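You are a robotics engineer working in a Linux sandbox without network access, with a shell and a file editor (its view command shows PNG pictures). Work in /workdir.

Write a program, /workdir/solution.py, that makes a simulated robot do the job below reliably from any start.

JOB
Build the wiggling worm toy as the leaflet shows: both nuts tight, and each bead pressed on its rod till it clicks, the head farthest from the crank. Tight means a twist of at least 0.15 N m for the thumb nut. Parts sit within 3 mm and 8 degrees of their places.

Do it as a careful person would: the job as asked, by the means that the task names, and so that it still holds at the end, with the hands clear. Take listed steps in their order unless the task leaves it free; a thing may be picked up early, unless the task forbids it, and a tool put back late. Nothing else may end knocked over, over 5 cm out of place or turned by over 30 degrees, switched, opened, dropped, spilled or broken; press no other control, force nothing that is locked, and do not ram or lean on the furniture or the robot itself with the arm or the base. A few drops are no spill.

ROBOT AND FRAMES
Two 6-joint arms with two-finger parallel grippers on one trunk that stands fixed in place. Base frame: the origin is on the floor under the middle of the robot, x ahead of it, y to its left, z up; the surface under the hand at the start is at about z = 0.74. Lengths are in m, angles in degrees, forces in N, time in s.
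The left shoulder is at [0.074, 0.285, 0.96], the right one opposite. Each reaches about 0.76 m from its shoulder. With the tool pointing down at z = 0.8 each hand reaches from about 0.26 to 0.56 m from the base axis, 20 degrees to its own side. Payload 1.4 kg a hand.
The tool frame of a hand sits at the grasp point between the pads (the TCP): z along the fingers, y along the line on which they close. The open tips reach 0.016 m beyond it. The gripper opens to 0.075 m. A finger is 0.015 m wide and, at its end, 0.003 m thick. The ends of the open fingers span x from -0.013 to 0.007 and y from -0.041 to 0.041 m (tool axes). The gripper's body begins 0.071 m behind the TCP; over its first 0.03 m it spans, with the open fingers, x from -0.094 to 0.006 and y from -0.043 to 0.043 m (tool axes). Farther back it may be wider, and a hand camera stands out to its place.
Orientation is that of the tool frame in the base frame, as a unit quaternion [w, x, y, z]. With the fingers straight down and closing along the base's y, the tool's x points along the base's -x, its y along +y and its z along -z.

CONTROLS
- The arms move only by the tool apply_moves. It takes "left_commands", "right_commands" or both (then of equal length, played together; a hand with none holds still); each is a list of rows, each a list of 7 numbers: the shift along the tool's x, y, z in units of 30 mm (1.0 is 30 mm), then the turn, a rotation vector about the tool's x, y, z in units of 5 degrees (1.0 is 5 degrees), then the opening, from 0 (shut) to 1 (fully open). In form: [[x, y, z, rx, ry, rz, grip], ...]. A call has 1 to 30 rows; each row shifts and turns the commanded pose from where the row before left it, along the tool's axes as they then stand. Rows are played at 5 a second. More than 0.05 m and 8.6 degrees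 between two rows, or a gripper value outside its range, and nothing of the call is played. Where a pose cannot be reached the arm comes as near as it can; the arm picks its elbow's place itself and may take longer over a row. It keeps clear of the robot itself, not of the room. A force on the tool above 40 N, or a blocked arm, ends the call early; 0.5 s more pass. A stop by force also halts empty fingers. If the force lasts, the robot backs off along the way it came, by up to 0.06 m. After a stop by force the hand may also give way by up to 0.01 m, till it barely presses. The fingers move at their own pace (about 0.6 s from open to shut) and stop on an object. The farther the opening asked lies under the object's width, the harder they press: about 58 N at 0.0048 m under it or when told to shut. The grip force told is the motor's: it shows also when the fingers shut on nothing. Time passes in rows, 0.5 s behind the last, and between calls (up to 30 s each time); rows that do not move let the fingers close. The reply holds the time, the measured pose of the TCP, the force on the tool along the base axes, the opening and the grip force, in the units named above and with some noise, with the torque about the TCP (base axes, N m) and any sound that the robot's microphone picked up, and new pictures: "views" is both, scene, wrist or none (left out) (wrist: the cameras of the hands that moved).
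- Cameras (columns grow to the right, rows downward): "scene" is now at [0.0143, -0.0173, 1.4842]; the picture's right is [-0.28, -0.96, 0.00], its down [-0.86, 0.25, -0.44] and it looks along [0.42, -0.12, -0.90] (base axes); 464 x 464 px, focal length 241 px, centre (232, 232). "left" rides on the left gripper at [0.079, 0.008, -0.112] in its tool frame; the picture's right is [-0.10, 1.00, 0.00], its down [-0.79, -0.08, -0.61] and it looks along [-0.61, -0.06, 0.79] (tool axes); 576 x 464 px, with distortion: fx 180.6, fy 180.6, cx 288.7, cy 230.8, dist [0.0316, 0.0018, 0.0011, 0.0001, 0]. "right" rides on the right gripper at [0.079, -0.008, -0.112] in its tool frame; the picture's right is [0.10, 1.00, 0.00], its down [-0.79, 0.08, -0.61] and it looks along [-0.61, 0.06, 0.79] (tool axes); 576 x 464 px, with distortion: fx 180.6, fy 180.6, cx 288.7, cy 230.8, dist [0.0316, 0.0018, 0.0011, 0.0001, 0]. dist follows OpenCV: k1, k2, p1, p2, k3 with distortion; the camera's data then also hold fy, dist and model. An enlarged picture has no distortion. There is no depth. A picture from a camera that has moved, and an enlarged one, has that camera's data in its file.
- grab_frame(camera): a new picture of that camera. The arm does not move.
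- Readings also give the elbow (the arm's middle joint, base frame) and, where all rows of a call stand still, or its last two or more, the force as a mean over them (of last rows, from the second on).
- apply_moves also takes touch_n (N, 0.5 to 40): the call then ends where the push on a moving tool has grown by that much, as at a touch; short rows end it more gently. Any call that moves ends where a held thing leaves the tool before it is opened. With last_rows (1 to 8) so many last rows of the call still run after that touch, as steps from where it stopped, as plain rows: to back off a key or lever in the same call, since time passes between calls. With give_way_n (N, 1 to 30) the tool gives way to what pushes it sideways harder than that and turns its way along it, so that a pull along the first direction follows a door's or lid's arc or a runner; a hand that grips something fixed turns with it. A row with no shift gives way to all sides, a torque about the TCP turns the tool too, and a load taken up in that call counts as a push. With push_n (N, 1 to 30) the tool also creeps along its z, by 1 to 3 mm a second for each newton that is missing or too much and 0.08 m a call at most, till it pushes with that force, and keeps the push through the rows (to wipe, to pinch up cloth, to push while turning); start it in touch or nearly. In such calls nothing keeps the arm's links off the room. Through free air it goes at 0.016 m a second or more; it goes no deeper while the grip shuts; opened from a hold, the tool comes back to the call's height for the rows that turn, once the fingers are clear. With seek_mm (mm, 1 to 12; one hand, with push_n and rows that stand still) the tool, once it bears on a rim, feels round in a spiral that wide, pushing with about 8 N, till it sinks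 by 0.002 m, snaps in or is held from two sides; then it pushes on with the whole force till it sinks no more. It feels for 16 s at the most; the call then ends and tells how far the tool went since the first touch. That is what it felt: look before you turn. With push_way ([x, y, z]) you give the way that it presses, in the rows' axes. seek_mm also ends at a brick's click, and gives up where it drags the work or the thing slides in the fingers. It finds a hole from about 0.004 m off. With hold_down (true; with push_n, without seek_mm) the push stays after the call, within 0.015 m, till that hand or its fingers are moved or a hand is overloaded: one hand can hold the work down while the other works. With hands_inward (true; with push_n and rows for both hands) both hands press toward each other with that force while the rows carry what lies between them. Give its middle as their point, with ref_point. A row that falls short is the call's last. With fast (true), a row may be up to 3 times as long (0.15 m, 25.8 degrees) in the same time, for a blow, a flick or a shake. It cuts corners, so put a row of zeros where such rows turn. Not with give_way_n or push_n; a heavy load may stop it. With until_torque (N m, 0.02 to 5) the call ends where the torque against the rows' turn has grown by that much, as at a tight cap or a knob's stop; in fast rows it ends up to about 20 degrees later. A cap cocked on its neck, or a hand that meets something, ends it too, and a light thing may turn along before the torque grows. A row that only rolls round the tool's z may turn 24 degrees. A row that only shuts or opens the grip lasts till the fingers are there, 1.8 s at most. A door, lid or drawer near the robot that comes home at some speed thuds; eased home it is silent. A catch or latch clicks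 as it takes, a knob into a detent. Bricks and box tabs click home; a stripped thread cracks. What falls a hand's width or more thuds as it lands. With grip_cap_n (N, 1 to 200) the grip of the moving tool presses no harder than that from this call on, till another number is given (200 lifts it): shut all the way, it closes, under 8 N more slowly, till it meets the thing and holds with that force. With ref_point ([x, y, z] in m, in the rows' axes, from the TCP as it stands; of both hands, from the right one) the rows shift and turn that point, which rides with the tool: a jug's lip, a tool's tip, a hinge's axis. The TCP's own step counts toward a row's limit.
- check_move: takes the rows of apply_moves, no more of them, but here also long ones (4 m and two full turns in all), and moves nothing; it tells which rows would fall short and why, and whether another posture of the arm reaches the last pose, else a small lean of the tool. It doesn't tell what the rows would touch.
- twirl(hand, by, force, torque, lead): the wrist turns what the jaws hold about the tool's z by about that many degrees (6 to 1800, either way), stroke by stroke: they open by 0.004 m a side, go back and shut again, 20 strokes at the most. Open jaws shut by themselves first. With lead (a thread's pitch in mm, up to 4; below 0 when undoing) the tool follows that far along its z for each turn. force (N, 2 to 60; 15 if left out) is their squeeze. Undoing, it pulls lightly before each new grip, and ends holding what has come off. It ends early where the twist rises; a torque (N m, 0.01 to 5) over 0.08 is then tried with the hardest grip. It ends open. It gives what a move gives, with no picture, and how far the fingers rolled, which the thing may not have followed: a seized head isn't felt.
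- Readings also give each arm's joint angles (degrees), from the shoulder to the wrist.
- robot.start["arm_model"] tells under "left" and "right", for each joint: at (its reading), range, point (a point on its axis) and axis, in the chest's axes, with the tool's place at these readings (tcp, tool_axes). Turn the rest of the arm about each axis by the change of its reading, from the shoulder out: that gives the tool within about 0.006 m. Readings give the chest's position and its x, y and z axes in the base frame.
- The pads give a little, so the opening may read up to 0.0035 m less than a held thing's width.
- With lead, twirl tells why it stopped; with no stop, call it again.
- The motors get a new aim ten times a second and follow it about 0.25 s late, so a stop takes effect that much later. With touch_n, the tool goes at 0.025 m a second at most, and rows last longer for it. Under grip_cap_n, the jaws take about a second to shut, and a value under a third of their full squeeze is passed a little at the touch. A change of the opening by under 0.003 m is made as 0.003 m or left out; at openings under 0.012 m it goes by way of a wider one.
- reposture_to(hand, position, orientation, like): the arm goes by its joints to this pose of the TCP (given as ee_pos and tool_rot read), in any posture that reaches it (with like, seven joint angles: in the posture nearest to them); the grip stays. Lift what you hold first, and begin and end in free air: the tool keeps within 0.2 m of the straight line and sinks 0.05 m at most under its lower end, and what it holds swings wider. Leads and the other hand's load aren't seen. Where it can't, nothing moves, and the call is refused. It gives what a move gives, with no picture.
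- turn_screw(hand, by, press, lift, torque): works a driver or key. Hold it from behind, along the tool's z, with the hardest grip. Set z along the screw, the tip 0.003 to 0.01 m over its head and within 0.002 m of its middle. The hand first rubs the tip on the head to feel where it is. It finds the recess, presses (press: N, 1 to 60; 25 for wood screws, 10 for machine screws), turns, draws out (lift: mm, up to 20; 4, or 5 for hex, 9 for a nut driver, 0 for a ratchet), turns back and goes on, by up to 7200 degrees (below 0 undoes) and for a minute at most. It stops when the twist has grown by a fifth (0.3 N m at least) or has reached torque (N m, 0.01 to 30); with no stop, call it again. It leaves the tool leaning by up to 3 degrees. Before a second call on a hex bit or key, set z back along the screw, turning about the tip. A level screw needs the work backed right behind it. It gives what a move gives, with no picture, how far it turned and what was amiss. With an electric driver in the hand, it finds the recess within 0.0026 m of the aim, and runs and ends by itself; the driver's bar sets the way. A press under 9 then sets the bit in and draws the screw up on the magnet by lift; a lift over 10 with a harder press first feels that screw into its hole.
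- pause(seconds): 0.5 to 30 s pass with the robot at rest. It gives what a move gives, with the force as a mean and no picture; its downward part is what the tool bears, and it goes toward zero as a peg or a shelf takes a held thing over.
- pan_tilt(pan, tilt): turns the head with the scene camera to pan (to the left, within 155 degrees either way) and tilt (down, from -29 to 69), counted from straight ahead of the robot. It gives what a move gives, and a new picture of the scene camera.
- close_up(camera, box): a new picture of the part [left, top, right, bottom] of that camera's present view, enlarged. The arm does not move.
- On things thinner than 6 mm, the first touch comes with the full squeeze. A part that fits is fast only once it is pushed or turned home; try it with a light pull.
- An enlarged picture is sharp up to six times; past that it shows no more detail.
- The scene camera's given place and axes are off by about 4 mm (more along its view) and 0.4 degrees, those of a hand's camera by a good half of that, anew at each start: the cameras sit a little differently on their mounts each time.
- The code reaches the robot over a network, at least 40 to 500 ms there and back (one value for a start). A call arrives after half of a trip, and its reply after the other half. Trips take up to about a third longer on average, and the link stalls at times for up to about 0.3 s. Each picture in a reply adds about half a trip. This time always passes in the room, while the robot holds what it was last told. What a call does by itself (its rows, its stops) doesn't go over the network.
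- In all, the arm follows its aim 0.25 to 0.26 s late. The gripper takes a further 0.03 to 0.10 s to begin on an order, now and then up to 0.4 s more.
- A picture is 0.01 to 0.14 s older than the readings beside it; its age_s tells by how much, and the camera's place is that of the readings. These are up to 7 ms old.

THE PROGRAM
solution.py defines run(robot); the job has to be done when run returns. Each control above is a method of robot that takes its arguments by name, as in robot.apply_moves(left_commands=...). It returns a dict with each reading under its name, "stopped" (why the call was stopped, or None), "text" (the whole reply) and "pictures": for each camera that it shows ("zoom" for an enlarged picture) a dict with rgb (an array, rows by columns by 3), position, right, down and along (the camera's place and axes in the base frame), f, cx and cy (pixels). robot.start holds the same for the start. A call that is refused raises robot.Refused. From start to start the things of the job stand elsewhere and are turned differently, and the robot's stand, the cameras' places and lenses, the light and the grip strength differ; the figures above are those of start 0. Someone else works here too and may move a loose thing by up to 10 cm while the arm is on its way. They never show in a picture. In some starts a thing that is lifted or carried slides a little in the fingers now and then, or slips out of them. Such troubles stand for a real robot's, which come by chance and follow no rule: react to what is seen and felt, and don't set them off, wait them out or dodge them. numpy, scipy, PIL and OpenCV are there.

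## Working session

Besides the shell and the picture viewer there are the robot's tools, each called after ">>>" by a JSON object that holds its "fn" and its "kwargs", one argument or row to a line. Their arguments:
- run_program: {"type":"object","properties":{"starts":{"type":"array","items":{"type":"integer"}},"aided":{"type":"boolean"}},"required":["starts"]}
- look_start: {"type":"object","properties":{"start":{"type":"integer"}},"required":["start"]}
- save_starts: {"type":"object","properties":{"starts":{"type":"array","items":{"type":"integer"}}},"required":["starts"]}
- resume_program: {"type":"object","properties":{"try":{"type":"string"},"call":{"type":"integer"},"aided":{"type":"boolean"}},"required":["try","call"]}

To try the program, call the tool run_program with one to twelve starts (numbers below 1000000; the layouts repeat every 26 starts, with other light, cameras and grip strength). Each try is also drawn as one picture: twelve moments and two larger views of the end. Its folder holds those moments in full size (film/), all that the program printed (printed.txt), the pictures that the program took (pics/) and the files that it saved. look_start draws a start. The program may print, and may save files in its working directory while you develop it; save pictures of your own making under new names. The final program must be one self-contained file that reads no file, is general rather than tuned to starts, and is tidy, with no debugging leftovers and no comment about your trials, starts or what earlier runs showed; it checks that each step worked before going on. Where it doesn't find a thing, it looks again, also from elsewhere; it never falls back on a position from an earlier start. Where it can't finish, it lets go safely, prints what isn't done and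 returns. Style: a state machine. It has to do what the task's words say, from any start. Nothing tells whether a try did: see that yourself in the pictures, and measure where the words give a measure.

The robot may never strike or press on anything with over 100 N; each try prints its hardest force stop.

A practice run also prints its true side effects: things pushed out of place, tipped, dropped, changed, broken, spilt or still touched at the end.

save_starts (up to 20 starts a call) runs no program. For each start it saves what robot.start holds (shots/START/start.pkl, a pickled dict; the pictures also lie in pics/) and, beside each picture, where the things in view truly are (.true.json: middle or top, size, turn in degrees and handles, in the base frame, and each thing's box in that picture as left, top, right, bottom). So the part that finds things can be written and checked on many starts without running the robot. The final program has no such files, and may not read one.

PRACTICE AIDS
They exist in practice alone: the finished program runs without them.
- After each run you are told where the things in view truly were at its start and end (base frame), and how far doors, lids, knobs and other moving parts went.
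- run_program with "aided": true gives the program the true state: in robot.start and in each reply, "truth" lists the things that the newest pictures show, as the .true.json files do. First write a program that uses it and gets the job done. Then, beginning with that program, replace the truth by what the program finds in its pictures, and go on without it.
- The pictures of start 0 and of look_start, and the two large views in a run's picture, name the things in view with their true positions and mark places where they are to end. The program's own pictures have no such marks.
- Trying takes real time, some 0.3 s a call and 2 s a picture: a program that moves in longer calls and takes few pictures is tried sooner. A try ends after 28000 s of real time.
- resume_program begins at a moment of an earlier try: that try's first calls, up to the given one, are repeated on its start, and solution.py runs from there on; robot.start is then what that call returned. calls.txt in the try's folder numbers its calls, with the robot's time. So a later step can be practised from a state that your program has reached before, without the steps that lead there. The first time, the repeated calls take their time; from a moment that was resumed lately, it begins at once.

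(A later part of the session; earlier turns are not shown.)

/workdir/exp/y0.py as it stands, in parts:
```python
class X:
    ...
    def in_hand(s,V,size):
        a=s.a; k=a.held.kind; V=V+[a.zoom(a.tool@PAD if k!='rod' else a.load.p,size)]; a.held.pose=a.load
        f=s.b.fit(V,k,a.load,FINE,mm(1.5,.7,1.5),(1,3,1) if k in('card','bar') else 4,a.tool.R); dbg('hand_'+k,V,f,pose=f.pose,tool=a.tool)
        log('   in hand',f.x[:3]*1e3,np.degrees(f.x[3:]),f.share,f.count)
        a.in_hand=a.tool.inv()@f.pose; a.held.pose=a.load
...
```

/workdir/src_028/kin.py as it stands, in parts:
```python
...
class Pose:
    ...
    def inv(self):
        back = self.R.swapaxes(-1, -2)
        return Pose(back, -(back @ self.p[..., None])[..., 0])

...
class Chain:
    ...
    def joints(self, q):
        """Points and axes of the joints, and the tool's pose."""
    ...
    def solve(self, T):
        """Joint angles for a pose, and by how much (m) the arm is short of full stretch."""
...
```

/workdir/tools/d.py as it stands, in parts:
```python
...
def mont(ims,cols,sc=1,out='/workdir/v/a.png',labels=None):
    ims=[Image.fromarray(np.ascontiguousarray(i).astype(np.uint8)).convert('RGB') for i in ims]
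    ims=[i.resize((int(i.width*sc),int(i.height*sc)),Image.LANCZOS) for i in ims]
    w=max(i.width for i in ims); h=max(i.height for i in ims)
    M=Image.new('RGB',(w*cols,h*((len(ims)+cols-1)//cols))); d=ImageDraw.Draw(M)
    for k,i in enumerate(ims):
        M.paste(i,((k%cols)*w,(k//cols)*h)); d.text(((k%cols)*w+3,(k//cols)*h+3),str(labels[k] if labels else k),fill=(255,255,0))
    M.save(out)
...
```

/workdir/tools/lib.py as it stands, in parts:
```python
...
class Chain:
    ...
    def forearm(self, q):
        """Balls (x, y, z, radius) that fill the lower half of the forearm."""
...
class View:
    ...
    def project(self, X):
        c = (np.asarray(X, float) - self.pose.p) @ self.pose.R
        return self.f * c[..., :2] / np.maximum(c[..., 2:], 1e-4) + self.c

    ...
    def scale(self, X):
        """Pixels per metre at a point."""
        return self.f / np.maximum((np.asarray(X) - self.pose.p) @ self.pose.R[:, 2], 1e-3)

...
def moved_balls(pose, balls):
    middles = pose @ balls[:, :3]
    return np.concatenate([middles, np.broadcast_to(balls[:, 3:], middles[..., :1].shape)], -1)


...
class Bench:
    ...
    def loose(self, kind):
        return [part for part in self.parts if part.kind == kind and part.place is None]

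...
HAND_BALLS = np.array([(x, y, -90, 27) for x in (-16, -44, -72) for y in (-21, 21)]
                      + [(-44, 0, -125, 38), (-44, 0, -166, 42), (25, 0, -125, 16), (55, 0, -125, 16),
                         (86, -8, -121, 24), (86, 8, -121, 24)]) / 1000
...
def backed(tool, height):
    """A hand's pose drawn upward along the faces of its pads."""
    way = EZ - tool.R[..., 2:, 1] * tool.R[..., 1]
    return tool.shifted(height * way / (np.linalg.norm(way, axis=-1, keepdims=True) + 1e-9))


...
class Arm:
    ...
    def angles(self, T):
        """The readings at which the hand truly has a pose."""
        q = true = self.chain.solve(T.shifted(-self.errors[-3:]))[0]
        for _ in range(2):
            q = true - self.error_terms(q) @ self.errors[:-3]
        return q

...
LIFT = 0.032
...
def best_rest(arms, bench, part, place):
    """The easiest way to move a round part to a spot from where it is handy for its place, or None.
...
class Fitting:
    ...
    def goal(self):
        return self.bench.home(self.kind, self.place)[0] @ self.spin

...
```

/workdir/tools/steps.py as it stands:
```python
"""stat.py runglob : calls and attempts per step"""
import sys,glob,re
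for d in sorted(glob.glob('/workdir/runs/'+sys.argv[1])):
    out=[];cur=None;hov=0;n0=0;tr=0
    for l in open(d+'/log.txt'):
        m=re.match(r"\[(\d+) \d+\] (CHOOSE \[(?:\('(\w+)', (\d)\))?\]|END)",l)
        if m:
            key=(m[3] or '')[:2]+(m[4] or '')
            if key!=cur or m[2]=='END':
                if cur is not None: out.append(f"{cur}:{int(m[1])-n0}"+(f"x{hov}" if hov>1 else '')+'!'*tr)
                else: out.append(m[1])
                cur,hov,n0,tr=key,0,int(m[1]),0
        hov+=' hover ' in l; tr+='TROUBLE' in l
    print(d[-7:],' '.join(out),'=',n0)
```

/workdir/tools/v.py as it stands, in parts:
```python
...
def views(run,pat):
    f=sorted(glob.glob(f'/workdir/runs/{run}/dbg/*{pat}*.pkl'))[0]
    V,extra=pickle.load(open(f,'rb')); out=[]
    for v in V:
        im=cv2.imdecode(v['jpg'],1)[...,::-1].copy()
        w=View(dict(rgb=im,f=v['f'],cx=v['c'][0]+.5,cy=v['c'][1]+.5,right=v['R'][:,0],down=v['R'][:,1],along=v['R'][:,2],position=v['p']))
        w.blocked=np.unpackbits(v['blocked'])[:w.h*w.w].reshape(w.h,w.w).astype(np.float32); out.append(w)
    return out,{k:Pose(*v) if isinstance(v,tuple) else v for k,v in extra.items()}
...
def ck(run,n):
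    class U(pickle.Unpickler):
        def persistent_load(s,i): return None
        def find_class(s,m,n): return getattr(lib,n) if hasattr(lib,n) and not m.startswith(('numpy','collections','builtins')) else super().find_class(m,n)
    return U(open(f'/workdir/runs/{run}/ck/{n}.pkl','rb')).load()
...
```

```bash
cd /workdir; sed -n '/^class Chain/,$p' src/kin.py; grep -n "^TRUNK\|^LEAFLET\|^TABLE =\|^MAT =\|^RACK \|^TOY_BOXES\|^CRANK" src/kit.py; cd tools; cat > t.py <<'E'
from v import *
J=ck('028_start94',1101); b=J.bench
part=b.loose('head')[0]; p=best_rest(J.arms,b,part,0); arm=p.arm
G=p.goal@p.in_hand.inv()
print(arm.side,arm.angles(p.tool),arm.angles(G),arm.angles(backed(G,LIFT)), G.p, G.R.round(2), arm.errors.round(2))
print(arm.chain.joints(arm.chain.solve(backed(G,LIFT))[0])[0].round(3))
print(b.toy.p)
E
python3 t.py
```

```text
class Chain:
    """One arm's joints; angles are in degrees, without the robot's idle third reading."""
    UPPER, FORE, DROP, OUT = 0.264, vec(0.245, 0, 0.060), 0.074, 0.020
    TOOL = vec(0.044, 0, 0.1663)
    LOW = vec(-148, -20, 24, -88, 2, -118)
    HIGH = vec(173, 118, 175, 88, 178, 118)
    ZERO = vec(0, 0, 90, 90, 90, 0)

    def __init__(self, side):
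        self.sign = -1.0 if side == "left" else 1.0
        self.base = vec(0.06, -0.3 * self.sign, 0.96)
        self.axes = [self.sign * EZ, EY, EY, EY, -self.sign * EX, -self.sign * EZ]
        self.links = [self.OUT * EX, self.UPPER * EZ, self.FORE, -self.DROP * EZ, 0 * EZ, DOWN @ self.TOOL]

    def joints(self, q):
        """Points and axes of the joints, and the tool's pose."""
        R, p, points, axes = np.eye(3), self.base + 0 * q[..., :3], [], []
        for axis, link, a in zip(self.axes, self.links, np.radians(q - self.ZERO).T):
            R = R @ rot(a[..., None] * axis)
            points.append(p)
            axes.append(R @ axis)
            p = p + R @ link
        return np.stack(points, -2), np.stack(axes, -2), Pose(R @ DOWN, p)

    def pose(self, q):
        return self.joints(q)[2]

    def jacobian(self, q):
        points, axes, tool = self.joints(q)
        return np.vstack([np.cross(axes, tool.p - points).T, axes.T])

    def solve(self, T):
        """Joint angles for a pose, and by how much (m) the arm is short of full stretch."""
        x, y, z = (T.p - T.R @ self.TOOL - self.base).T
        a1 = np.arctan2(y, x)
        hand = (T.R @ DOWN).T
        ahead, left = (np.cos(a) * hand[:, 0] + np.sin(a) * hand[:, 1] for a in (a1, a1 + np.pi / 2))
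        pitch = np.arctan2(ahead[2], hand[2, 2])
        a5, a6 = -np.arcsin(np.clip(left[2], -1, 1)), np.arctan2(left[0], left[1])
        r, z = np.hypot(x, y) - self.OUT + self.DROP * np.sin(pitch), z + self.DROP * np.cos(pitch)
        d, fore = np.hypot(r, z), norm(self.FORE)
        bend = np.arccos(np.clip((d * d - self.UPPER ** 2 - fore ** 2) / (2 * self.UPPER * fore), -1, 1))
        a2 = np.arctan2(r, z) - np.arctan2(fore * np.sin(bend), self.UPPER + fore * np.cos(bend))
        a3 = bend - np.arctan2(self.FORE[0], self.FORE[2])
        s = self.sign
        return np.degrees([s * a1, a2, a3, pitch - a2 - a3, -s * a5, -s * a6]).T + self.ZERO, self.UPPER + fore - d

    def forearm(self, q):
        """Balls (x, y, z, radius) that fill the lower half of the forearm."""
        a1, a2, a3 = np.radians(q - self.ZERO).T[:3]
        slant, balls = a2 + a3 + np.arctan2(self.FORE[0], self.FORE[2]), []
        for length in norm(self.FORE) * vec(1, 0.8, 0.6):
            r = self.OUT + self.UPPER * np.sin(a2) + length * np.sin(slant)
            z = self.UPPER * np.cos(a2) + length * np.cos(slant)
            balls.append(np.stack([r * np.cos(a1), self.sign * r * np.sin(a1), z, 0 * z + 0.042], -1))
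        return np.stack(balls, -2) + np.r_[self.base, 0]
20:CRANK = (mm(-24, -192, 20), mm(24, -158, 72))
21:RACK = (mm(-107, 203, 0), mm(77, 283, 22))
24:MAT = (mm(-195.4, -332.4, -30), mm(290, 307.6, 0))
25:TABLE = (mm(-225, -620, -60), mm(450, 600, -9))
26:LEAFLET = (Pose(turn(EY, 30), mm(129, -12.4, 0)), mm(0, -211, -30), mm(50, 211, 310))
27:TRUNK = [(mm(-150, -440, 813), mm(167, 440, 852))] + mirrored(mm(0, 245, 850), mm(115, 355, 1000))  # base frame
45:TOY_BOXES = FRAME_BOXES + CAMSHAFT + [CRANK]
right [  9.41  17.23 142.79  -8.39  93.6    8.23] [ 44.77  51.09  97.36  62.55  96.46 -13.12] [ 44.77  46.42  97.16  67.43  96.46 -13.12] [ 0.26 -0.15  0.77] [[-0.42 -0.87 -0.26]
 [-0.73  0.5  -0.46]
 [ 0.53 -0.   -0.85]] [ 0.18 -0.07  0.08  0.02 -0.01  0.04  0.61 -1.02  0.23  0.74  1.22  0.75  0.06  0.02  0.57  1.69  0.01  0.   -0.  ]
[[ 0.06 -0.3   0.96]
 [ 0.07 -0.29  0.96]
 [ 0.21 -0.15  1.14]
 [ 0.35 -0.01  0.98]
 [ 0.32 -0.04  0.92]
 [ 0.32 -0.04  0.92]]
[0.41 0.04 0.75]
```

View /workdir/runs/028_start94/film.png

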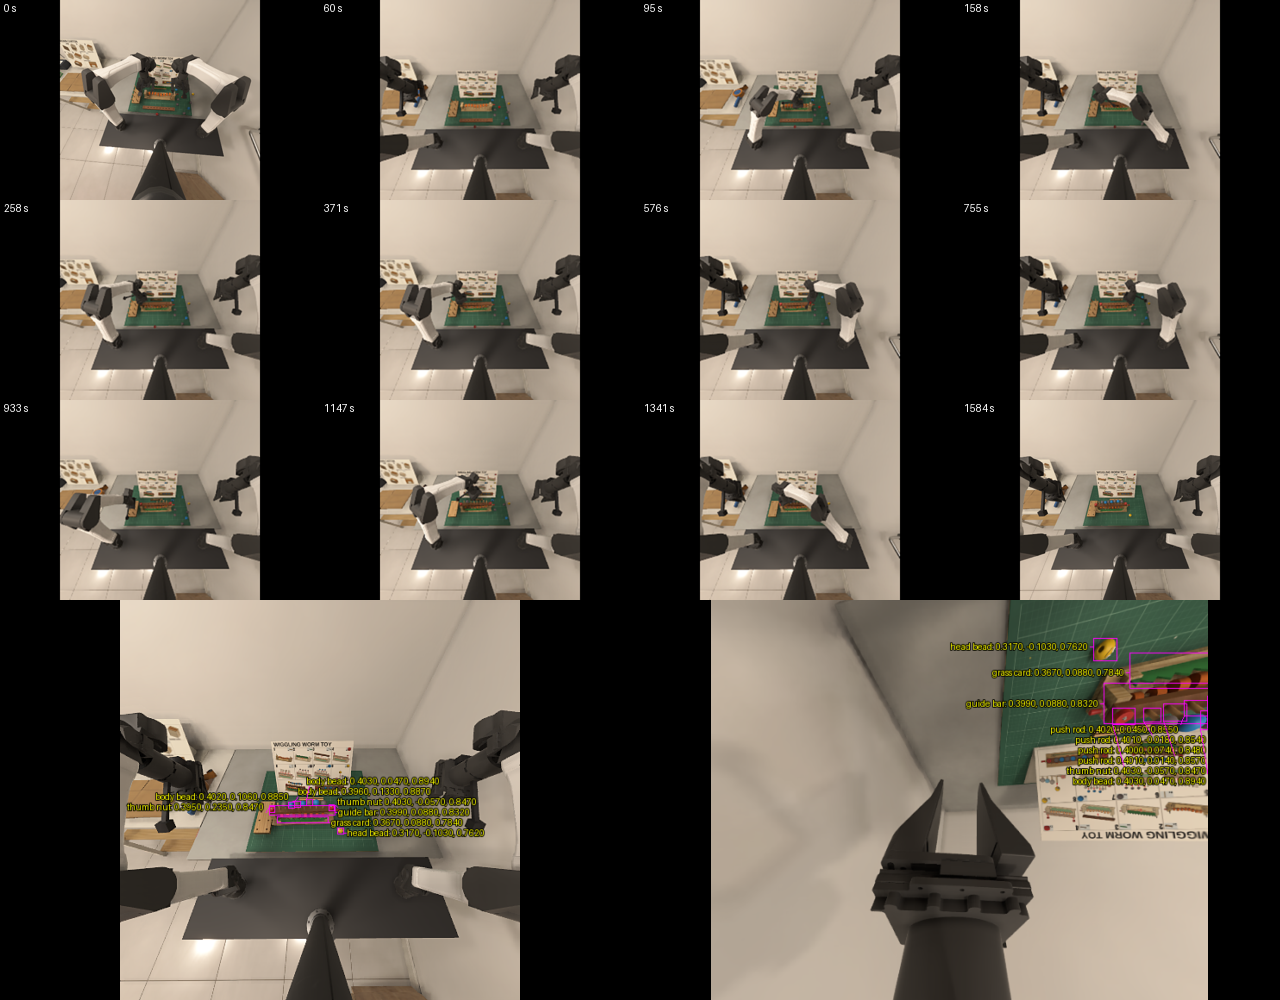

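```bash
cd /workdir/tools; cat > t.py <<'E'
from v import *
ims=[]
for run,n in (('028_start103',73),('028_start103',160),('028_start94',None),('028_start84',None),('028_start92',None),('028_start95',None)):
    if n is None:
        c=sorted(int(os.path.basename(f)[:-4]) for f in glob.glob(f'/workdir/runs/{run}/ck/*.pkl'))
        c=[k for k in c if glob.glob(f'/workdir/runs/{run}/dbg/{k-1:04d}_toy*')]
        n=c[{'94':3,'84':-3,'92':8,'95':1}[run[-2:]]]; m=n-1
    else: m=n
    J=ck(run,n); V,_=views(run,f'{m:04d}_toy'); v=V[-1]; arm=J.arm
    im=v.rgb.copy()
    P,A,T=arm.chain.joints(arm.chain.solve(arm.tool)[0])
    B=np.vstack([moved_balls(arm.tool,HAND_BALLS),arm.chain.forearm(arm.chain.solve(arm.tool)[0])])
    for b in B:
        u=v.project(b[:3]); cv2.circle(im,(int(u[0]),int(u[1])),int(v.scale(b[:3])*b[3]),(0,255,255),1)
    out=-arm.chain.sign*A[4]
    for d in (0.04,0.07):
        p=P[4]+d*out; u=v.project(p); cv2.circle(im,(int(u[0]),int(u[1])),int(v.scale(p)*0.035),(255,0,255),1)
    ims.append(im)
mont(ims,3,1.2)
E
python3 t.py
```

```text
(no output)
```

View /workdir/v/a.png

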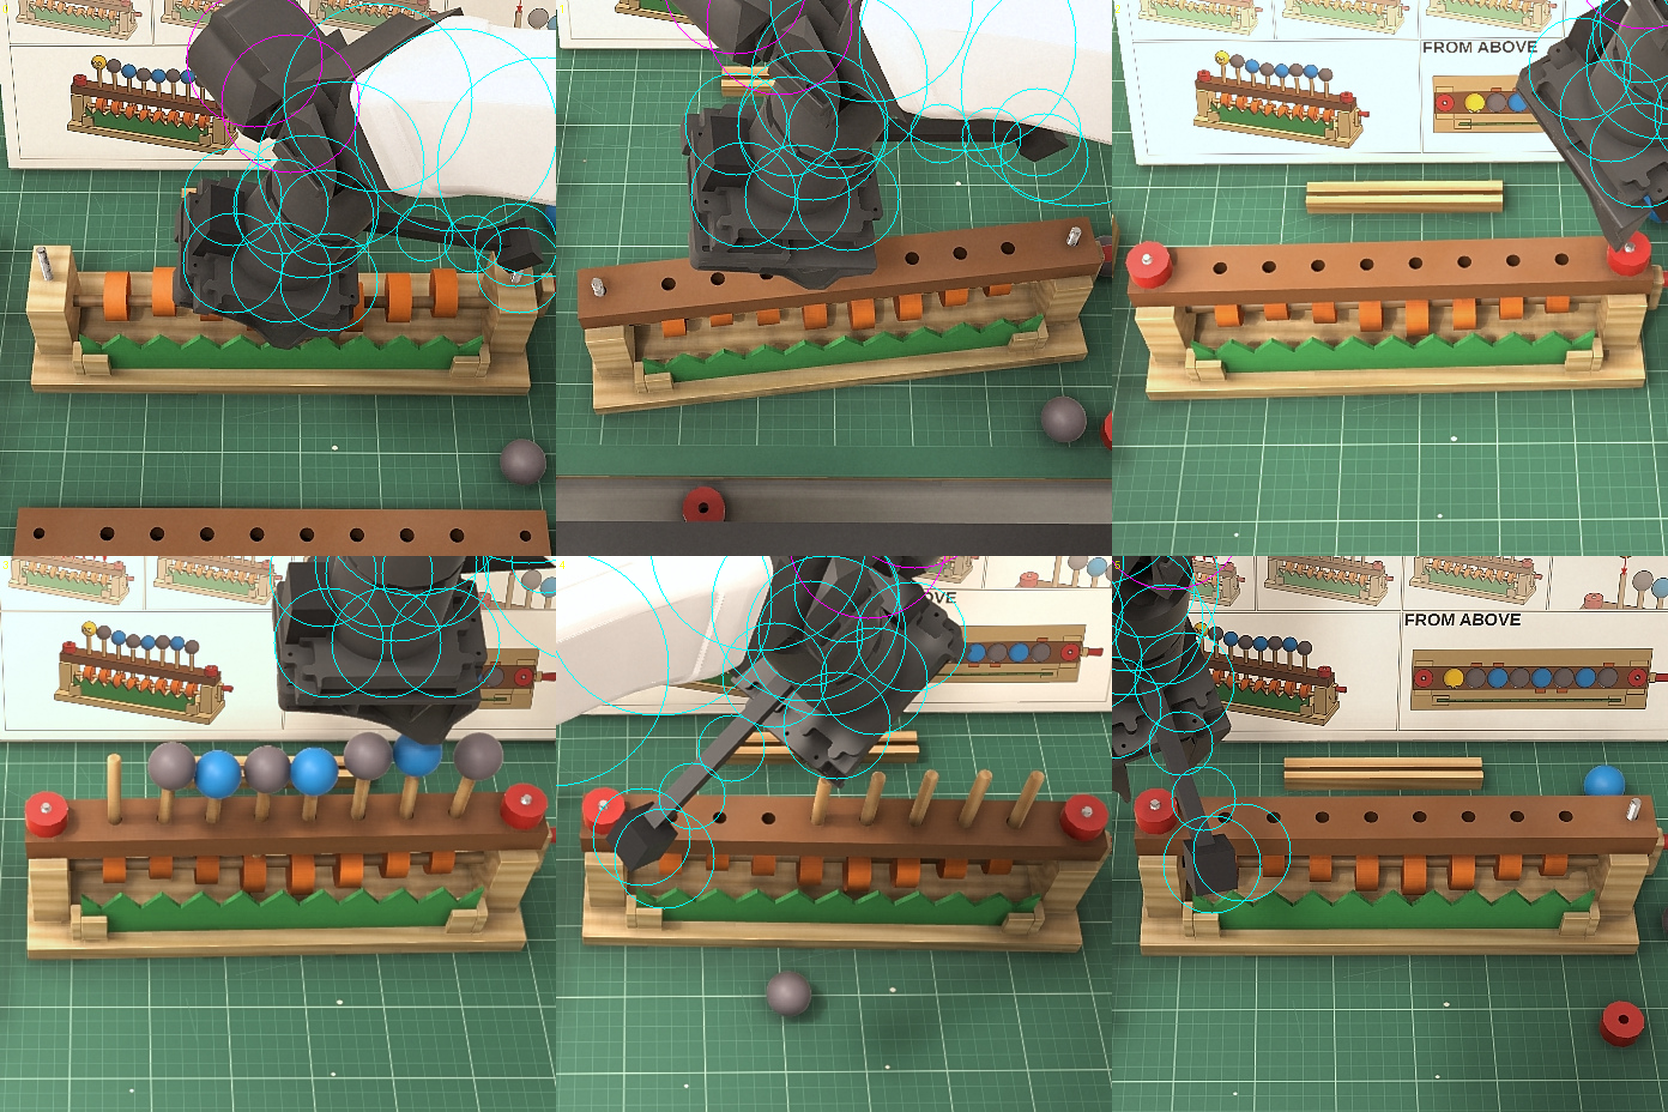

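```bash
cd /workdir; python3 tools/steps.py '028_start96' | cut -c1-600; tools/l1 028_start96 30 215 ' look | hover|stroke left|twist|find|CHOOSE|APPROACH|TAKE|RECOVER| toy ' 150; echo;  tools/l1 028_start79 30 100 ' look | hover|stroke left|twist|find|CHOOSE|APPROACH|TAKE|RECOVER| toy |miss ' 150
```

```text
start96 31 ca0:169x2!!!!!!!!! ba0:32 nu0:234!! nu1:172 ro7:233x7!!!!! = 871
31 plan right 9.754 at [100.32 -0.19 2.91] [16. 74. 34. 43. 63. -73.] pitch [32.13 18.] ; 34 seen card [-0.02 -0.24 0.25] [0.01 0.9 -0.02] 0.61 269; 38 seen card [-0.09 -1.77 0.25] [-0.15 -0.24 -0.01] 0.48 109; 40 gripped 6.1 [2.96 1.23 1.62] 35.2; 40 TROUBLE Hindered('the fingers missed the part'); 44 MAT 0.609 0.071 0.045 [1345. 1. 0.16 609. 736.]; 44 plan right 11.342 at [100.01 -2.17 3.41] [16. 78. 27. 48. 62. -73.] pitch [32.52 16.] ; 47 seen card [0.47 -1.02 -0.24] [-0.21 -1.43 0.04] 0.232 104; 48 seen card [-2.76 1.49 -0.17] [-0.35 -1.18 -0.27] 0.774 113; 51 seen card [1.61 1.54 -0.28] [0.72 -4. -0.41] 0.376 86; 52 seen card [0.46 0.01 -0.05] [-0.08 -0.9 -0.1] 0.777 101; 54 gripped 6.7 [7.08 -0.62 1.84] 12.5; 54 TROUBLE Hindered('the fingers missed the part'); 58 plan right 12.463 at [97.65 -0.59 3.19] [16. 76. 31. 46. 62. -73.] pitch [32.52 16.] ; 61 seen card [1.76 1. -0.27] [0.88 -4.82 -0.19] 0.266 119; 62 seen card [-0.82 -0.01 -0.03] [0.21 1.03 0.08] 0.75 108; 65 seen card [3.45 -2.9 0.63] [0.01 -4.88 0.24] 0.48 110; 68 gripped 5.9 [7.14 -0.17 3.49] 16.9; 68 TROUBLE Hindered('the fingers missed the part'); 72 plan right 14.822 at [100.39 -3.49 3.8] [20. 74. 35. 44. 76. -71.] pitch [20.61 20.] ; 75 seen card [-0.43 2.2 -0.45] [0.37 0.17 -0.04] 0.447 164; 78 seen card [0.53 -0.86 0.41] [-0.3 -0.25 0.] 0.655 95; 80 gripped 7.7 [5.28 0.83 -0.13] 22.4; 80 TROUBLE Hindered('the fingers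 missed the part'); 84 MAT 0.856 0.072 0.069 [1359. 1. 0.17 612. 747.]; 84 plan right 16.028 at [100.11 -2.26 3.76] [16. 77. 29. 47. 62. -73.] pitch [32.52 16.] ; 87 seen card [0.04 -0.36 0.27] [0.06 0.07 0.06] 0.484 217; 90 seen card [-0.08 -3.02 -0.08] [-0.53 0.11 -0.03] 0.485 111; 94 gripped 5.2 [3.38 0.64 5.19] 18.0; 94 TROUBLE Hindered('the fingers missed the part'); 98 plan right 17.996 at [100.03 -5.61 3.95] [16. 76. 30. 47. 62. -74.] pitch [32.52 16.] ; 101 seen card [0.35 2.52 0.12] [0.29 -2.17 -0.13] 0.402 181; 102 seen card [-3.73 4.91 -0.32] [0.15 4.29 -0.43] 0.748 119; 105 seen card [1.99 -3.79 -0.28] [0.85 -4.75 -0.31] 0.389 88; 106 seen card [0.48 -0. -0.01] [-0.19 -0.6 -0.11] 0.786 99; 108 gripped 5.8 [6.83 0.27 2.08] 17.7; 108 TROUBLE Hindered('the fingers missed the part'); 112 MAT 0.714 0.08 0.036 [1394. 1. 0.19 649. 745.]; 112 plan right 13.171 at [96.37 -0.76 3.62] [20. 76. 28. 56. 101. 109.] pitch [3.76 -20.] ; 115 seen card [2.93 1.1 -0.17] [0.83 -3.47 0.79] 0.789 172; 119 seen card [0.31 -0.21 -0.63] [0.16 0.68 -0.02] 0.756 90; 123 gripped 6.7 [4.51 1.02 4.31] 27.1; 123 TROUBLE Hindered('the fingers missed the part'); 127 plan right 14.307 at [99.92 0.21 2.82] [19. 79. 28. 47. 84. 107.] pitch [-13.14 -20.] ; 130 seen card [0.16 0.08 -0.] [0.04 -0.94 -0.06] 0.74 162; 133 seen card [0.29 -0.08 -0.23] [0.01 -0.1 0.06] 0.821 92; 136 gripped 6.7 [0.95 -0.1 1.67] 28.6; 136 TROUBLE Hindered('the fingers missed the part'); 140 MAT 4.713 0.311 0.345 [1406. 1. 0.18 667. 739.]; 140 plan right 15.366 at [99.78 0.16 2.58] [17. 77. 28. 55. 94. 107.] pitch [-1.9 -18.] ; 143 seen card [-0.52 2.31 0.13] [-0.44 0.31 -0.07] 0.722 153; 146 seen card [0.02 -0.05 -0.01] [0.22 0.59 0.03] 0.812 95; 148 TROUBLE Hindered("something is in the fingers' way"); 150 plan right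 17.355 at [98.8 4.06 2.71] [19. 75. 35. 44. 84. 108.] pitch [-13.14 -20.] ; 153 seen card [0.26 0.07 -0.2] [0.27 -0.54 0.04] 0.712 156; 156 seen card [-0.06 -0.24 0.06] [-0.39 0.11 -0.16] 0.836 92; 159 gripped 2.9 [0.71 0.85 1.74] 23.3; 163 in hand [1.69 0.15 -0.32] [-0.06 3.31 -0.49] -0.009 0.857 102 0.958; 163 INSERT ; 167 in hand [-0.03 -0.02 0.4] [-0.1 -0.07 0.06] 0.001 0.875 237 0.879; 173 miss [-1.01 0.5 21.6] [-0.37 0.49 21.02] entry 21.7; 175 miss [0.92 -0.29 22.15] [0.47 -0.29 21.86] entry 21.7; 176 miss [0.37 2.06 23.01] [0.3 2.07 21.13] entry 21.7; 178 miss [0.21 0.77 23.17] [0.49 0.77 21.76] entry 21.7; 179 miss [-0.07 0.73 23.5] [0.59 0.73 21.51] entry 21.7; 181 miss [0.59 0.29 23.35] [-0.35 0.31 21.64] entry 21.7; 182 miss [-0.79 0.63 23.51] [-0.52 0.64 21.44] entry 21.7; 182 miss [-0.79 0.63 23.51] [-0.52 0.64 21.44] entry 21.7; 186 in hand [-0. -0.02 -0.18] [0.11 -0.52 0.04] 0.001 0.888 238 0.884; 191 miss [-0.08 0.58 17.91] [-0.75 0.58 16.96] entry 21.7; 192 miss [-0.49 1.09 7.7] [-0.15 1.09 7.46] entry 21.7; 193 miss [0.1 0.46 0.15] [0.07 0.46 -0.46] entry 21.7; 193 miss [0.1 0.46 0.15] [0.07 0.46 -0.46] entry 21.7; 196 in hand [0.06 0.03 0.21] [0.09 -0.26 -0.02] -0.0 0.912 229 0.912; 196 miss [0.68 -0.49 -0.24] [0.29 -0.49 0.68] entry 21.7; 196 RELEASE ; 200 seen card [1.06 -0.43 0.] [-0.01 -0.4 0.3] 0.826 281; 200 placed card 0 [-0.05 -0.47 0.] 0.404; 200 plan right 3.563 at [-149.91 1.08 9.59] [28. 36. 113. 6. 57. -55.] pitch [39.99 1.34] ; 204 seen bar [3.49 -0.8 -0.43] [-0.09 1.26 0.16] 0.938 411; 207 seen bar [-0.05 0.02 -0.12] [0.02 -0.05 0.02] 0.909 220; 210 gripped 31.1 [-1.54 0.09 -0.81] 57.6; 213 in hand [-0.29 -0.04 0.81] [0.46 -0.03 -0.47] -0.008 0.902 377 0.897; 213 INSERT ; 

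31 plan right 4.935 at [100.07 -0.04 3.] [18. 70. 41. 53. 72. -75.] pitch [21.5 12.] ; 34 seen card [-0.02 -0.21 -0.13] [0.08 0.66 0.] 0.685 222; 37 seen card [0.06 -0.13 0.12] [-0.1 -0.07 0.02] 0.651 108; 39 gripped 3.8 [-0.69 2.76 -1.3] 16.7; 39 TROUBLE Hindered('the fingers missed the part'); 43 MAT 3.469 0.257 -0.049 [1360. 1. 0.15 710. 650.]; 43 plan right 5.96 at [97.59 -0.39 3.] [13. 72. 37. 61. 84. 100.] pitch [-7.88 -10.] ; 46 seen card [0.2 3.24 -0.38] [0.17 0.1 0.01] 0.824 178; 49 seen card [0. -0.25 0.05] [-0.29 -0.14 -0.13] 0.794 85; 51 TROUBLE Hindered("something is in the fingers' way"); 53 plan right 6.508 at [97.71 2.67 2.67] [11. 71. 39. 57. 57. -80.] pitch [33.62 8.] ; 56 seen card [0.25 0.12 0.31] [0.18 -0.03 0.1] 0.527 196; 59 seen card [-0.13 -0.39 0.15] [-0.07 0.16 0.01] 0.536 119; 61 gripped 2.8 [0.16 0.02 -0.71] 18.3; 65 in hand [0.14 -0.28 -1.01] [-0.69 1.15 0.18] 0.003 0.534 55 0.75; 65 INSERT ; 70 in hand [-0.45 0.09 0.34] [0.58 -0.73 -0.38] -0.007 0.774 246 0.777; 83 in hand [0.27 -0.23 0.52] [0.23 0.35 0.05] 0.001 0.633 145 0.643; 83 RELEASE ; 87 seen card [1.04 -0.01 -0.27] [0.17 -0.32 0.05] 0.747 210; 87 placed card 0 [0.09 0.09 -0.27] 0.363; 87 plan right 1.684 at [-149.39 56.36 9.34] [35. 35. 111. 22. 72. -54.] pitch [22. 0.61] ; 90 seen bar [2.64 -0.05 -0.17] [-0.09 0.88 -0.04] 0.895 317; 94 seen bar [-0.15 0.51 -0.3] [0.1 1.65 0.06] 0.851 148; 96 gripped 31.1 [0.3 0.27 -0.45] 56.0; 99 in hand [-0.63 -0.08 0.62] [-0.2 -0.14 -0.1] -0.002 0.85 256 0.834; 99 INSERT ; 
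```

```bash
cd /workdir; for r in runs/028_start* runs/027_start* runs/024_start*; do awk -v r=${r#runs/} '/\(.bar., 0\)/{exit} / plan /{sub(/.*pitch/,""); p=$0} /gripped/{printf "%s %s w=%s %s %s %s %s| ", r, p, $4,$5,$6,$7,$8; r=""} END{print ""}' $r/log.txt | sed 's/  */ /g' | cut -c1-330; done | grep -v ' 0\.\] w=2\| 0\. \] w=2\| -0\.\] w=2'; sed -n 3,45p src/kit.py
```

```text
028_start79 [21.5 12. ] w=3.8 [-0.69 2.76 -1.3 ]| [33.62 8. ] w=2.8 [ 0.16 0.02 -0.71]| 
028_start82 [33.62 -8. ] w=2.7 [ 0.52 -1.02 -2.22]| 
028_start84 [21.77 8. ] w=2.7 [0.19 1.61 1.45] 17.4| 
028_start87 [32.86 14. ] w=2.7 [1.49 0.9 1.28] 16.7| 
028_start95 [33.41 10. ] w=3.2 [ 0.45 -0.91 3.29]| 
028_start96 [32.13 18. ] w=6.1 [2.96 1.23 1.62] 35.2| [32.52 16. ] w=6.7 [ 7.08 -0.62 1.84]| [32.52 16. ] w=5.9 [ 7.14 -0.17 3.49]| [20.61 20. ] w=7.7 [ 5.28 0.83 -0.13]| [32.52 16. ] w=5.2 [3.38 0.64 5.19] 18.0| [32.52 16. ] w=5.8 [6.83 0.27 2.08] 17.7| [ 3.76 -20. ] w=6.7 [4.51 1.02 4.31] 27.1| [-13.14 -20. ] w=6.7 [ 0.95 -0.1
027_start52 [22. 0.64] w=2.2 [-0.26 -1.31 2.4 ]| 
027_start54 [28. 0.46] w=2.2 [-0.15 -0.04 -0.09] 54.4| 

027_start58 [21.59 10.77] w=2.7 [0.44 1.05 4.21] 50.4| [-7.95 -6.23] w=2.4 [ 0.83 -0.1 0.42]| [-1.91 17.44] w=2.9 [-3.72 -0.31 0.34] 51.1| [27.79 6.81] w=2.9 [1.01 0.78 0.2 ]| 
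027_start60 [22. 0.5] w=2.2 [ 1.49 -0.23 0.92]| 
027_start61 [25.97 21.11] w=0.0 [3.86 2.13 0.62] 36.8| [26.03 20.79] w=0.0 [ 2.75 -2.22 -2.12]| 
027_start65 [ 27.45 -10.91] w=2.2 [0.85 1.02 0.2 ]| 
027_start66 [16. -1.26] w=2.2 [ 0.51 -0.02 -0.31]| 
027_start69 [27.49 10.49] w=2.4 [-0.01 1.16 -1.42] 54.7| [33.43 9.89] w=2.2 [-0.23 1.15 0.25] 55.5| 
027_start70 [32.07 18.28] w=0.0 [ 2.92 1.79 -4.21]| 
027_start73 [33.29 11.05] w=2.2 [-0.65 0.6 1.85] 58.9| 
027_start77 [22. -0.82] w=2.3 [-0.12 -0.02 -0.79] 49.9| 
024_start12 [27.44 10.98] w=2.0 [-0.25 0.99 -0.36] 57.4| 
024_start15 [22. 1.15] w=2.4 [ 1.75 -0.32 -0.39]| 
# ---------------------------------------------------------------- the kit
# The toy's axes: origin on the mat under the camshaft's middle, x from the card's slots to the back,
# y away from the crank, z up.
def mm(*a):
    return np.array(a, float) / 1000


def mirrored(lo, hi):
    return [(lo, hi), (vec(lo[0], -hi[1], lo[2]), vec(hi[0], -lo[1], hi[2]))]


BASE = (mm(-45, -162, 0), mm(40, 162, 14))
POSTS = mirrored(mm(-24, 134, 14), mm(24, 158, 73.8))
SLOTS = mirrored(mm(-39, 110, 14), mm(-25, 133, 35.7))
ROD_Y = list(mm(*range(105, -106, -30)))
SHAFT_Z, CAM_R, CAM_HALF, CAM_THROW = 0.044, 0.016, 0.007, 0.006
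CAMSHAFT = [(mm(-20, -112, 32), mm(20, 112, 54)), (mm(-12, -112, 24), mm(12, 112, 64))]
CRANK = (mm(-24, -192, 20), mm(24, -158, 72))
RACK = (mm(-107, 203, 0), mm(77, 283, 22))
RACK_HOLES = [mm(x, y, 0) for x in (-90, -40, 10, 60) for y in (219, 267)]
HOLDER = (mm(91, -70, 0), mm(109, 70, 14))
MAT = (mm(-195.4, -332.4, -30), mm(290, 307.6, 0))
TABLE = (mm(-225, -620, -60), mm(450, 600, -9))
LEAFLET = (Pose(turn(EY, 30), mm(129, -12.4, 0)), mm(0, -211, -30), mm(50, 211, 310))
TRUNK = [(mm(-150, -440, 813), mm(167, 440, 852))] + mirrored(mm(0, 245, 850), mm(115, 355, 1000))  # base frame
STUDS = mirrored(mm(-3, 143, 74), mm(3, 149, 107))
STUD_Y, STUD_TOP = (0.146, -0.146), 0.107
BAR_HALF = mm(16, 160, 9)
BAR_TOP = 0.092
CARD_START, CARD_HOME = mm(100, 0, 3), mm(-32, 0, 14)
CARD_HEIGHT, TOOTH = 0.043, 0.0252
CARD_PLAY = 14  # degrees by which the card can lean in its holder
NUT_R, NUT_HALF, LEAD = 0.013, 0.0065, 0.001
ROD_R, ROD_HALF = 0.004, 0.0425
BEAD_R, BEAD_FLAT, BEAD_SEAT = 0.014, 0.0125, 0.004
BEAD_RESTS = (0, 80, 116)  # tilts at which a bead lies still
BEADS = ("grey", "blue", "head")
ROUND_KINDS = ("nut",) + BEADS
STEPS = ([("card", 0), ("bar", 0), ("nut", 0), ("nut", 1)] + [("rod", i) for i in range(7, -1, -1)]
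         + [("grey", i) for i in (1, 3, 5, 7)] + [("blue", i) for i in (2, 4, 6)] + [("head", 0)])
THICKNESS = {"card": 0.003, "bar": 0.018, "nut": 0.025, "rod": 2 * ROD_R, **{kind: 2 * BEAD_R for kind in BEADS}}
FRAME_BOXES = [BASE] + POSTS + SLOTS
TOY_BOXES = FRAME_BOXES + CAMSHAFT + [CRANK]
```

```bash
cd /workdir; tools/l1 028_start96 638 700 'stroke left|twist|find|CHOOSE|APPROACH|TAKE|RECOVER' 110; echo; grep -a "fingers \(left\|right\)" runs/028_start96/log.txt; python3 tools/steps.py '028_start8[67]' | cut -c1-600
```

```text
638 seen nut [-0.18 -0.25 0.24] [0. 0. -2.65] 0.874 194; 638 placed nut 1 [-0.57 0.37 0.24] 0.0; 639 plan left 0.789 at [2.09 270.93 42.5] [4. 35. 107. -6. 90. 6.] pitch [46. 0.34] ; 641 look left [1.08 0.25 1.06] [0.04 -0.21 -0.12] [315. 1. 0.06 78. 237.]; 642 seen rod [3.07 -0.78 0.05] [1.24 3.69 0.] 0.593 64; 645 look left [0.46 -1.04 0.78] [-0.07 -0.13 -0.17] [229. 1. 0.05 71. 158.]; 648 gripped 7.0 [0.97 0.45 -0.1] 57.6; 650 look left [0.31 -0.1 -0.43] [-0.05 0.02 -0.03] [322. 1. 0.06 92. 230.]; 651 in hand [-0.12 -0.26 0.11] [0. 0.02 -0.03] -0.847 0.52 53 0.58; 651 INSERT ; 654 look left [-2.39 1.43 -2.28] [0.39 0.45 -0.13] [592. 1. 0.04 263. 329.]; 654 toy bar [1.2 -0.12] -0.196 0.617 184; 655 in hand [-0.58 0.04 -1.19] [-0.04 3.63 0.73] 0.524 0.746 91 0.779; 657 look left [-1.25 0.93 -1.63] [0.27 0.2 -0.12] [565. 1. 0.04 279. 286.]; 659 hover [0.42 0.29 31.94]; 660 miss [0.65 -1.21 28.67] entry 29.151; 662 look left [-2.02 -1.31 -0.45] [0.04 0.08 -0.28] [546. 1. 0.04 286. 260.]; 662 miss [-0.41 -1.37 29.36] entry 29.151; 663 miss [1.03 1.27 28.54] entry 29.151; 665 look left [-0.82 0. -0.66] [0.09 0.08 -0.09] [497. 1. 0.04 261. 236.]; 665 miss [1.28 -0.01 28.96] entry 29.151; 666 miss [0.23 -0.06 29.25] entry 29.151; 668 look left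 [-0.69 -0.24 -0.52] [0.08 0.02 -0.11] [555. 1. 0.05 291. 264.]; 668 miss [-0.45 0.61 27.33] entry 29.151; 669 miss [-0.5 -0.23 25.58] entry 29.151; 669 miss [-0.5 -0.23 25.58] entry 29.151; 672 look left [-0.85 -0.17 -0.83] [0.16 0.05 -0.17] [522. 1. 0.04 253. 269.]; 672 toy bar [-0.26 0.03] 0.036 0.692 189; 673 in hand [-0.16 0.04 -0.06] [0. 0.15 -0.04] 0.634 0.762 80 0.733; 675 look left [0.15 1.02 -0.39] [0.14 0.04 0.03] [513. 1. 0.04 247. 266.]; 678 hover [-1.68 0.92 29.79]; 679 miss [0.36 -0.31 28.17] entry 29.151; 681 look left [-1.14 -0.55 -0.55] [0.09 0.06 -0.16] [559. 1. 0.04 290. 269.]; 681 miss [-0.5 0.71 26.08] entry 29.151; 682 miss [0.41 0.34 22.01] entry 29.151; 683 miss [2.26 -1.97 21.32] entry 29.151; 684 miss [3.84 -3.1 21.15] entry 29.151; 685 miss [4.37 -5.36 21.59] entry 29.151; 686 miss [5.41 -4.61 21.62] entry 29.151; 687 miss [5.93 -4.11 21.52] entry 29.151; 688 miss [4.35 -5.93 21.58] entry 29.151; 689 miss [6.3 -4.55 21.51] entry 29.151; 690 miss [5.24 -6.11 21.57] entry 29.151; 691 miss [5.94 -5.41 21.66] entry 29.151; 691 miss [5.94 -5.41 21.66] entry 29.151; 694 look left [-0.55 -0.05 -0.43] [0.12 0.02 -0.14] [482. 1. 0.04 226. 256.]; 694 toy bar [3.29 -3.41] 0.576 0.741 206; 695 in hand [0.15 -0.02 -0.54] [-0.01 2.42 0.05] 0.706 0.83 88 0.821; 697 look left [0.06 1.27 -1.44] [0.27 0.07 -0.05] [492. 1. 0.06 244. 248.]; 698 hover [-1.55 -0.02 31.6]; 699 miss [-0.63 0.13 27.85] entry 29.151; 

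[16 21] fingers left [-2.78  0.47  6.9 ] 0.74
[27 41] fingers right [-2.52  3.18  1.94] 0.667
start86 64 ca0:35 ba0:33 nu0:165 nu1:166 ro7:37 ro6:32 ro5:33 ro4:29 ro3:32 ro2:33 ro1:31 ro0:31 gr1:88x4 gr3:47 gr5:49 gr7:199 = 1104
start87 56 ca0:36 ba0:33 nu0:196 nu1:165 ro7:36 ro6:49! ro5:47x2 ro4:31 ro3:32 ro2:38 ro1:30 ro0:29 gr1:52 gr3:51 gr5:167x4 gr7:153 bl2:52 bl4:193 bl6:138!!!!!!!!!!!!!!!!!!!!!!! = 1584
```

```bash
cd /workdir; tools/l1 028_start96 700 830 'stroke left|twist|find|CHOOSE|APPROACH|TAKE|RECOVER|look|hover|toy' 110 | tr ';' '\n' | awk '/miss/{l=$0;next} {if(l)printf "%s;",l; l=""; printf "%s;", $0}' | cut -c1-1500; python3 tools/show.py 028_start96 0655_hand 0695_hand c=3 s=1.0
```

```text
 710 miss [2.84 -4. 22.41] entry 29.151; 714 in hand [0.6 -0. 0.] [0. 0.98 -0.05] 0.565 0.889 88 0.87; 729 miss [4.84 -3.98 21.54] entry 29.151; 733 in hand [0.79 -0.01 0.04] [-0. 0.99 -0.03] 0.516 0.888 87 0.84; 749 miss [7.1 -5.91 20.79] entry 29.151; 753 in hand [0.87 0. 0.06] [0. 0.63 -0.07] 0.49 0.869 86 0.846; 766 miss [0.6 1.79 28.53] entry 29.151; 770 in hand [0.37 0. -0.03] [0.01 0.02 -0.33] 0.474 0.812 82 0.782; 787 miss [5.23 -5.06 19.65] entry 29.151; 788 TROUBLE Hindered("the part doesn't go in"); 788 SET_DOWN ; 791 in hand [0.14 0.07 -0.21] [0.01 -0.3 -0.14] 1.211 0.455 46 0.593; 795 down [19.4 -1.63 33.98]; 799 down [12.45 -1.29 33.18]; 803 down [8.81 0.61 32.61]; 806 down [5.12 -0.66 31.76]; 809 down [3.64 1.04 31.13]; 809 TROUBLE Hindered("the part can't be set down"); 809 SET_DOWN ; 812 in hand [0.43 1.36 0.14] [-0.02 0.51 0.58] 0.334 0.42 34 0.495; 815 down [12.57 1.91 31.69]; 819 down [-0.49 0.77 12.75]; 822 down [-5.69 -0.14 11.6]; 825 down [-6.99 0.8 11.93]; 828 down [-5.54 0.32 12.31]; 828 TROUBLE Hindered("the part can't be set down"); 828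 SET_DOWN ; ;
6
```

View /workdir/v/a.png

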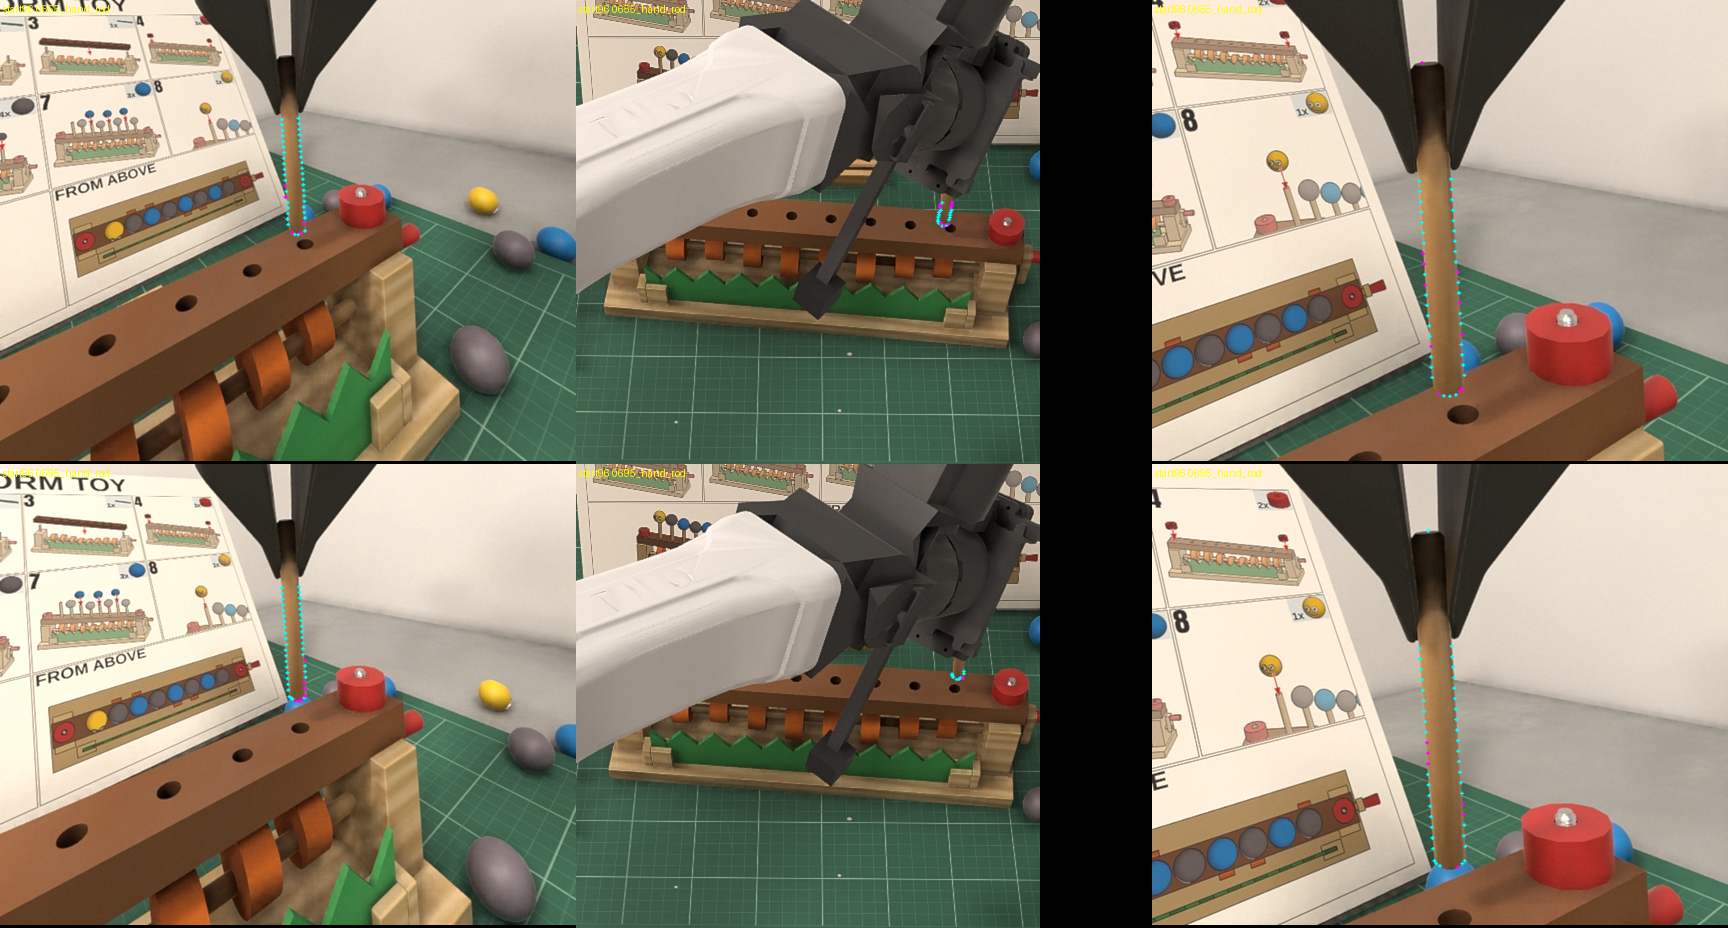

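```bash
cd /workdir; for s in 95 79 84 87 96; do echo "== $s"; grep -a -A3 "APPROACH" runs/028_start$s/log.txt | grep -a "seen rod" | sed 's/ sw .*//; s/  */ /g; s/seen rod//' | tr '\n' ';'; echo; done; python3 tools/show.py 028_start96 0642_loose 0651_hand c=4 s=0.8
```

```text
== 95
[490 807]  [0.49 0.44 0.01] [-0.55 -0.04 -0. ] 0.907 98;[524 847]  [-0.38 -0.41 -0.07] [ 0.62 -0.64 -0. ] 0.889 96;[559 891]  [1.06 0.06 0.04] [ 0.33 0.97 -0. ] 0.861 93;[591 927]  [ 0.78 -0.14 0.02] [0.26 0.85 0. ] 0.806 87;[619 958]  [ 0.28 0.06 -0. ] [ 0.25 0.41 -0. ] 0.898 97;[651 993]  [ 0.72 -0.31 0.03] [0.15 0.26 0. ] 0.907 98;[687 1032]  [ 0.34 -0.06 -0. ] [-0.01 0.01 -0. ] 0.898 97;[721 1069]  [ 0.31 0.11 -0. ] [0.24 0.08 0. ] 0.824 89;
== 79
[444 829]  [1.17 0.2 0.01] [-0.15 0.17 -0. ] 0.944 102;[477 869]  [0.99 0.36 0.02] [-0.02 0.2 -0. ] 0.917 99;[507 906]  [ 0.59 0.07 -0.01] [ 0.03 -0.16 -0. ] 0.898 97;[547 961]  [-0.92 0.6 -0.03] [-0.4 -1.66 -0. ] 0.833 90;[588 1013]  [0.94 0.01 0. ] [0.51 0.2 0. ] 0.741 80;[625 1060]  [-0.26 0.9 -0.03] [-0.24 -0.8 -0. ] 0.778 84;[659 1100]  [ 0.49 -0.23 -0.02] [ 0.08 0.54 -0. ] 0.778 84;[697 1147]  [0.55 0.3 0.04] [ 0.25 0.12 -0. ] 0.806 87;
== 84
[452 876]  [0.75 0.39 0.02] [-0.1 0.03 0. ] 0.954 103;[487 924]  [0.34 0.38 0.02] [ 0.22 0.02 -0. ] 0.88 95;[520 972]  [ 0.29 0.2 -0. ] [ 0.22 -0.13 -0. ] 0.907 98;[567 1038]  [ 0.36 0.17 -0. ] [-0.16 -0.03 -0. ] 0.907 98;[604 1095]  [ 0.65 -0.29 0.02] [0.23 0.67 0. ] 0.88 95;[638 1141]  [ 0.08 0.06 -0.02] [ 0.12 0.55 -0. ] 0.852 92;[670 1183]  [ 1. -0.38 0.02] [ 0.61 0.57 -0. ] 0.833 90;[698 1220]  [ 0.37 -0.19 0.03] [-0.15 -0.07 0. ] 0.88 95;
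== 87
[489 810]  [ 0.25 0.5 -0.03] [-0.44 -0.06 0. ] 0.889 96;[525 852]  [-0.7 -0.81 -0.13] [ 1.3 -1.26 -0. ] 0.843 91;[538 875]  [-0.67 -0.58 -0.12] [ 1.33 -0.84 0. ] 0.917 99;[575 922]  [1.35 0.03 0.05] [0.3 1.64 0. ] 0.546 59;[621 973]  [1.13 0.01 0.01] [0.24 0.96 0. ] 0.676 73;[652 1005]  [ 1.04 -0.16 -0.01] [0.26 1.16 0. ] 0.815 88;[684 1038]  [ 0.7 -0.23 0.01] [0.3 0.14 0. ] 0.843 91;[722 1080]  [ 1.85 0.59 -0. ] [-0.6 2. 0. ] 0.769 83;[752 1110]  [-0.1 0.29 -0.02] [-0.09 0.1 0. ] 0.731 79;
== 96
[642 1007]  [ 3.07 -0.78 0.05] [1.24 3.69 0. ] 0.593 64;
4
```

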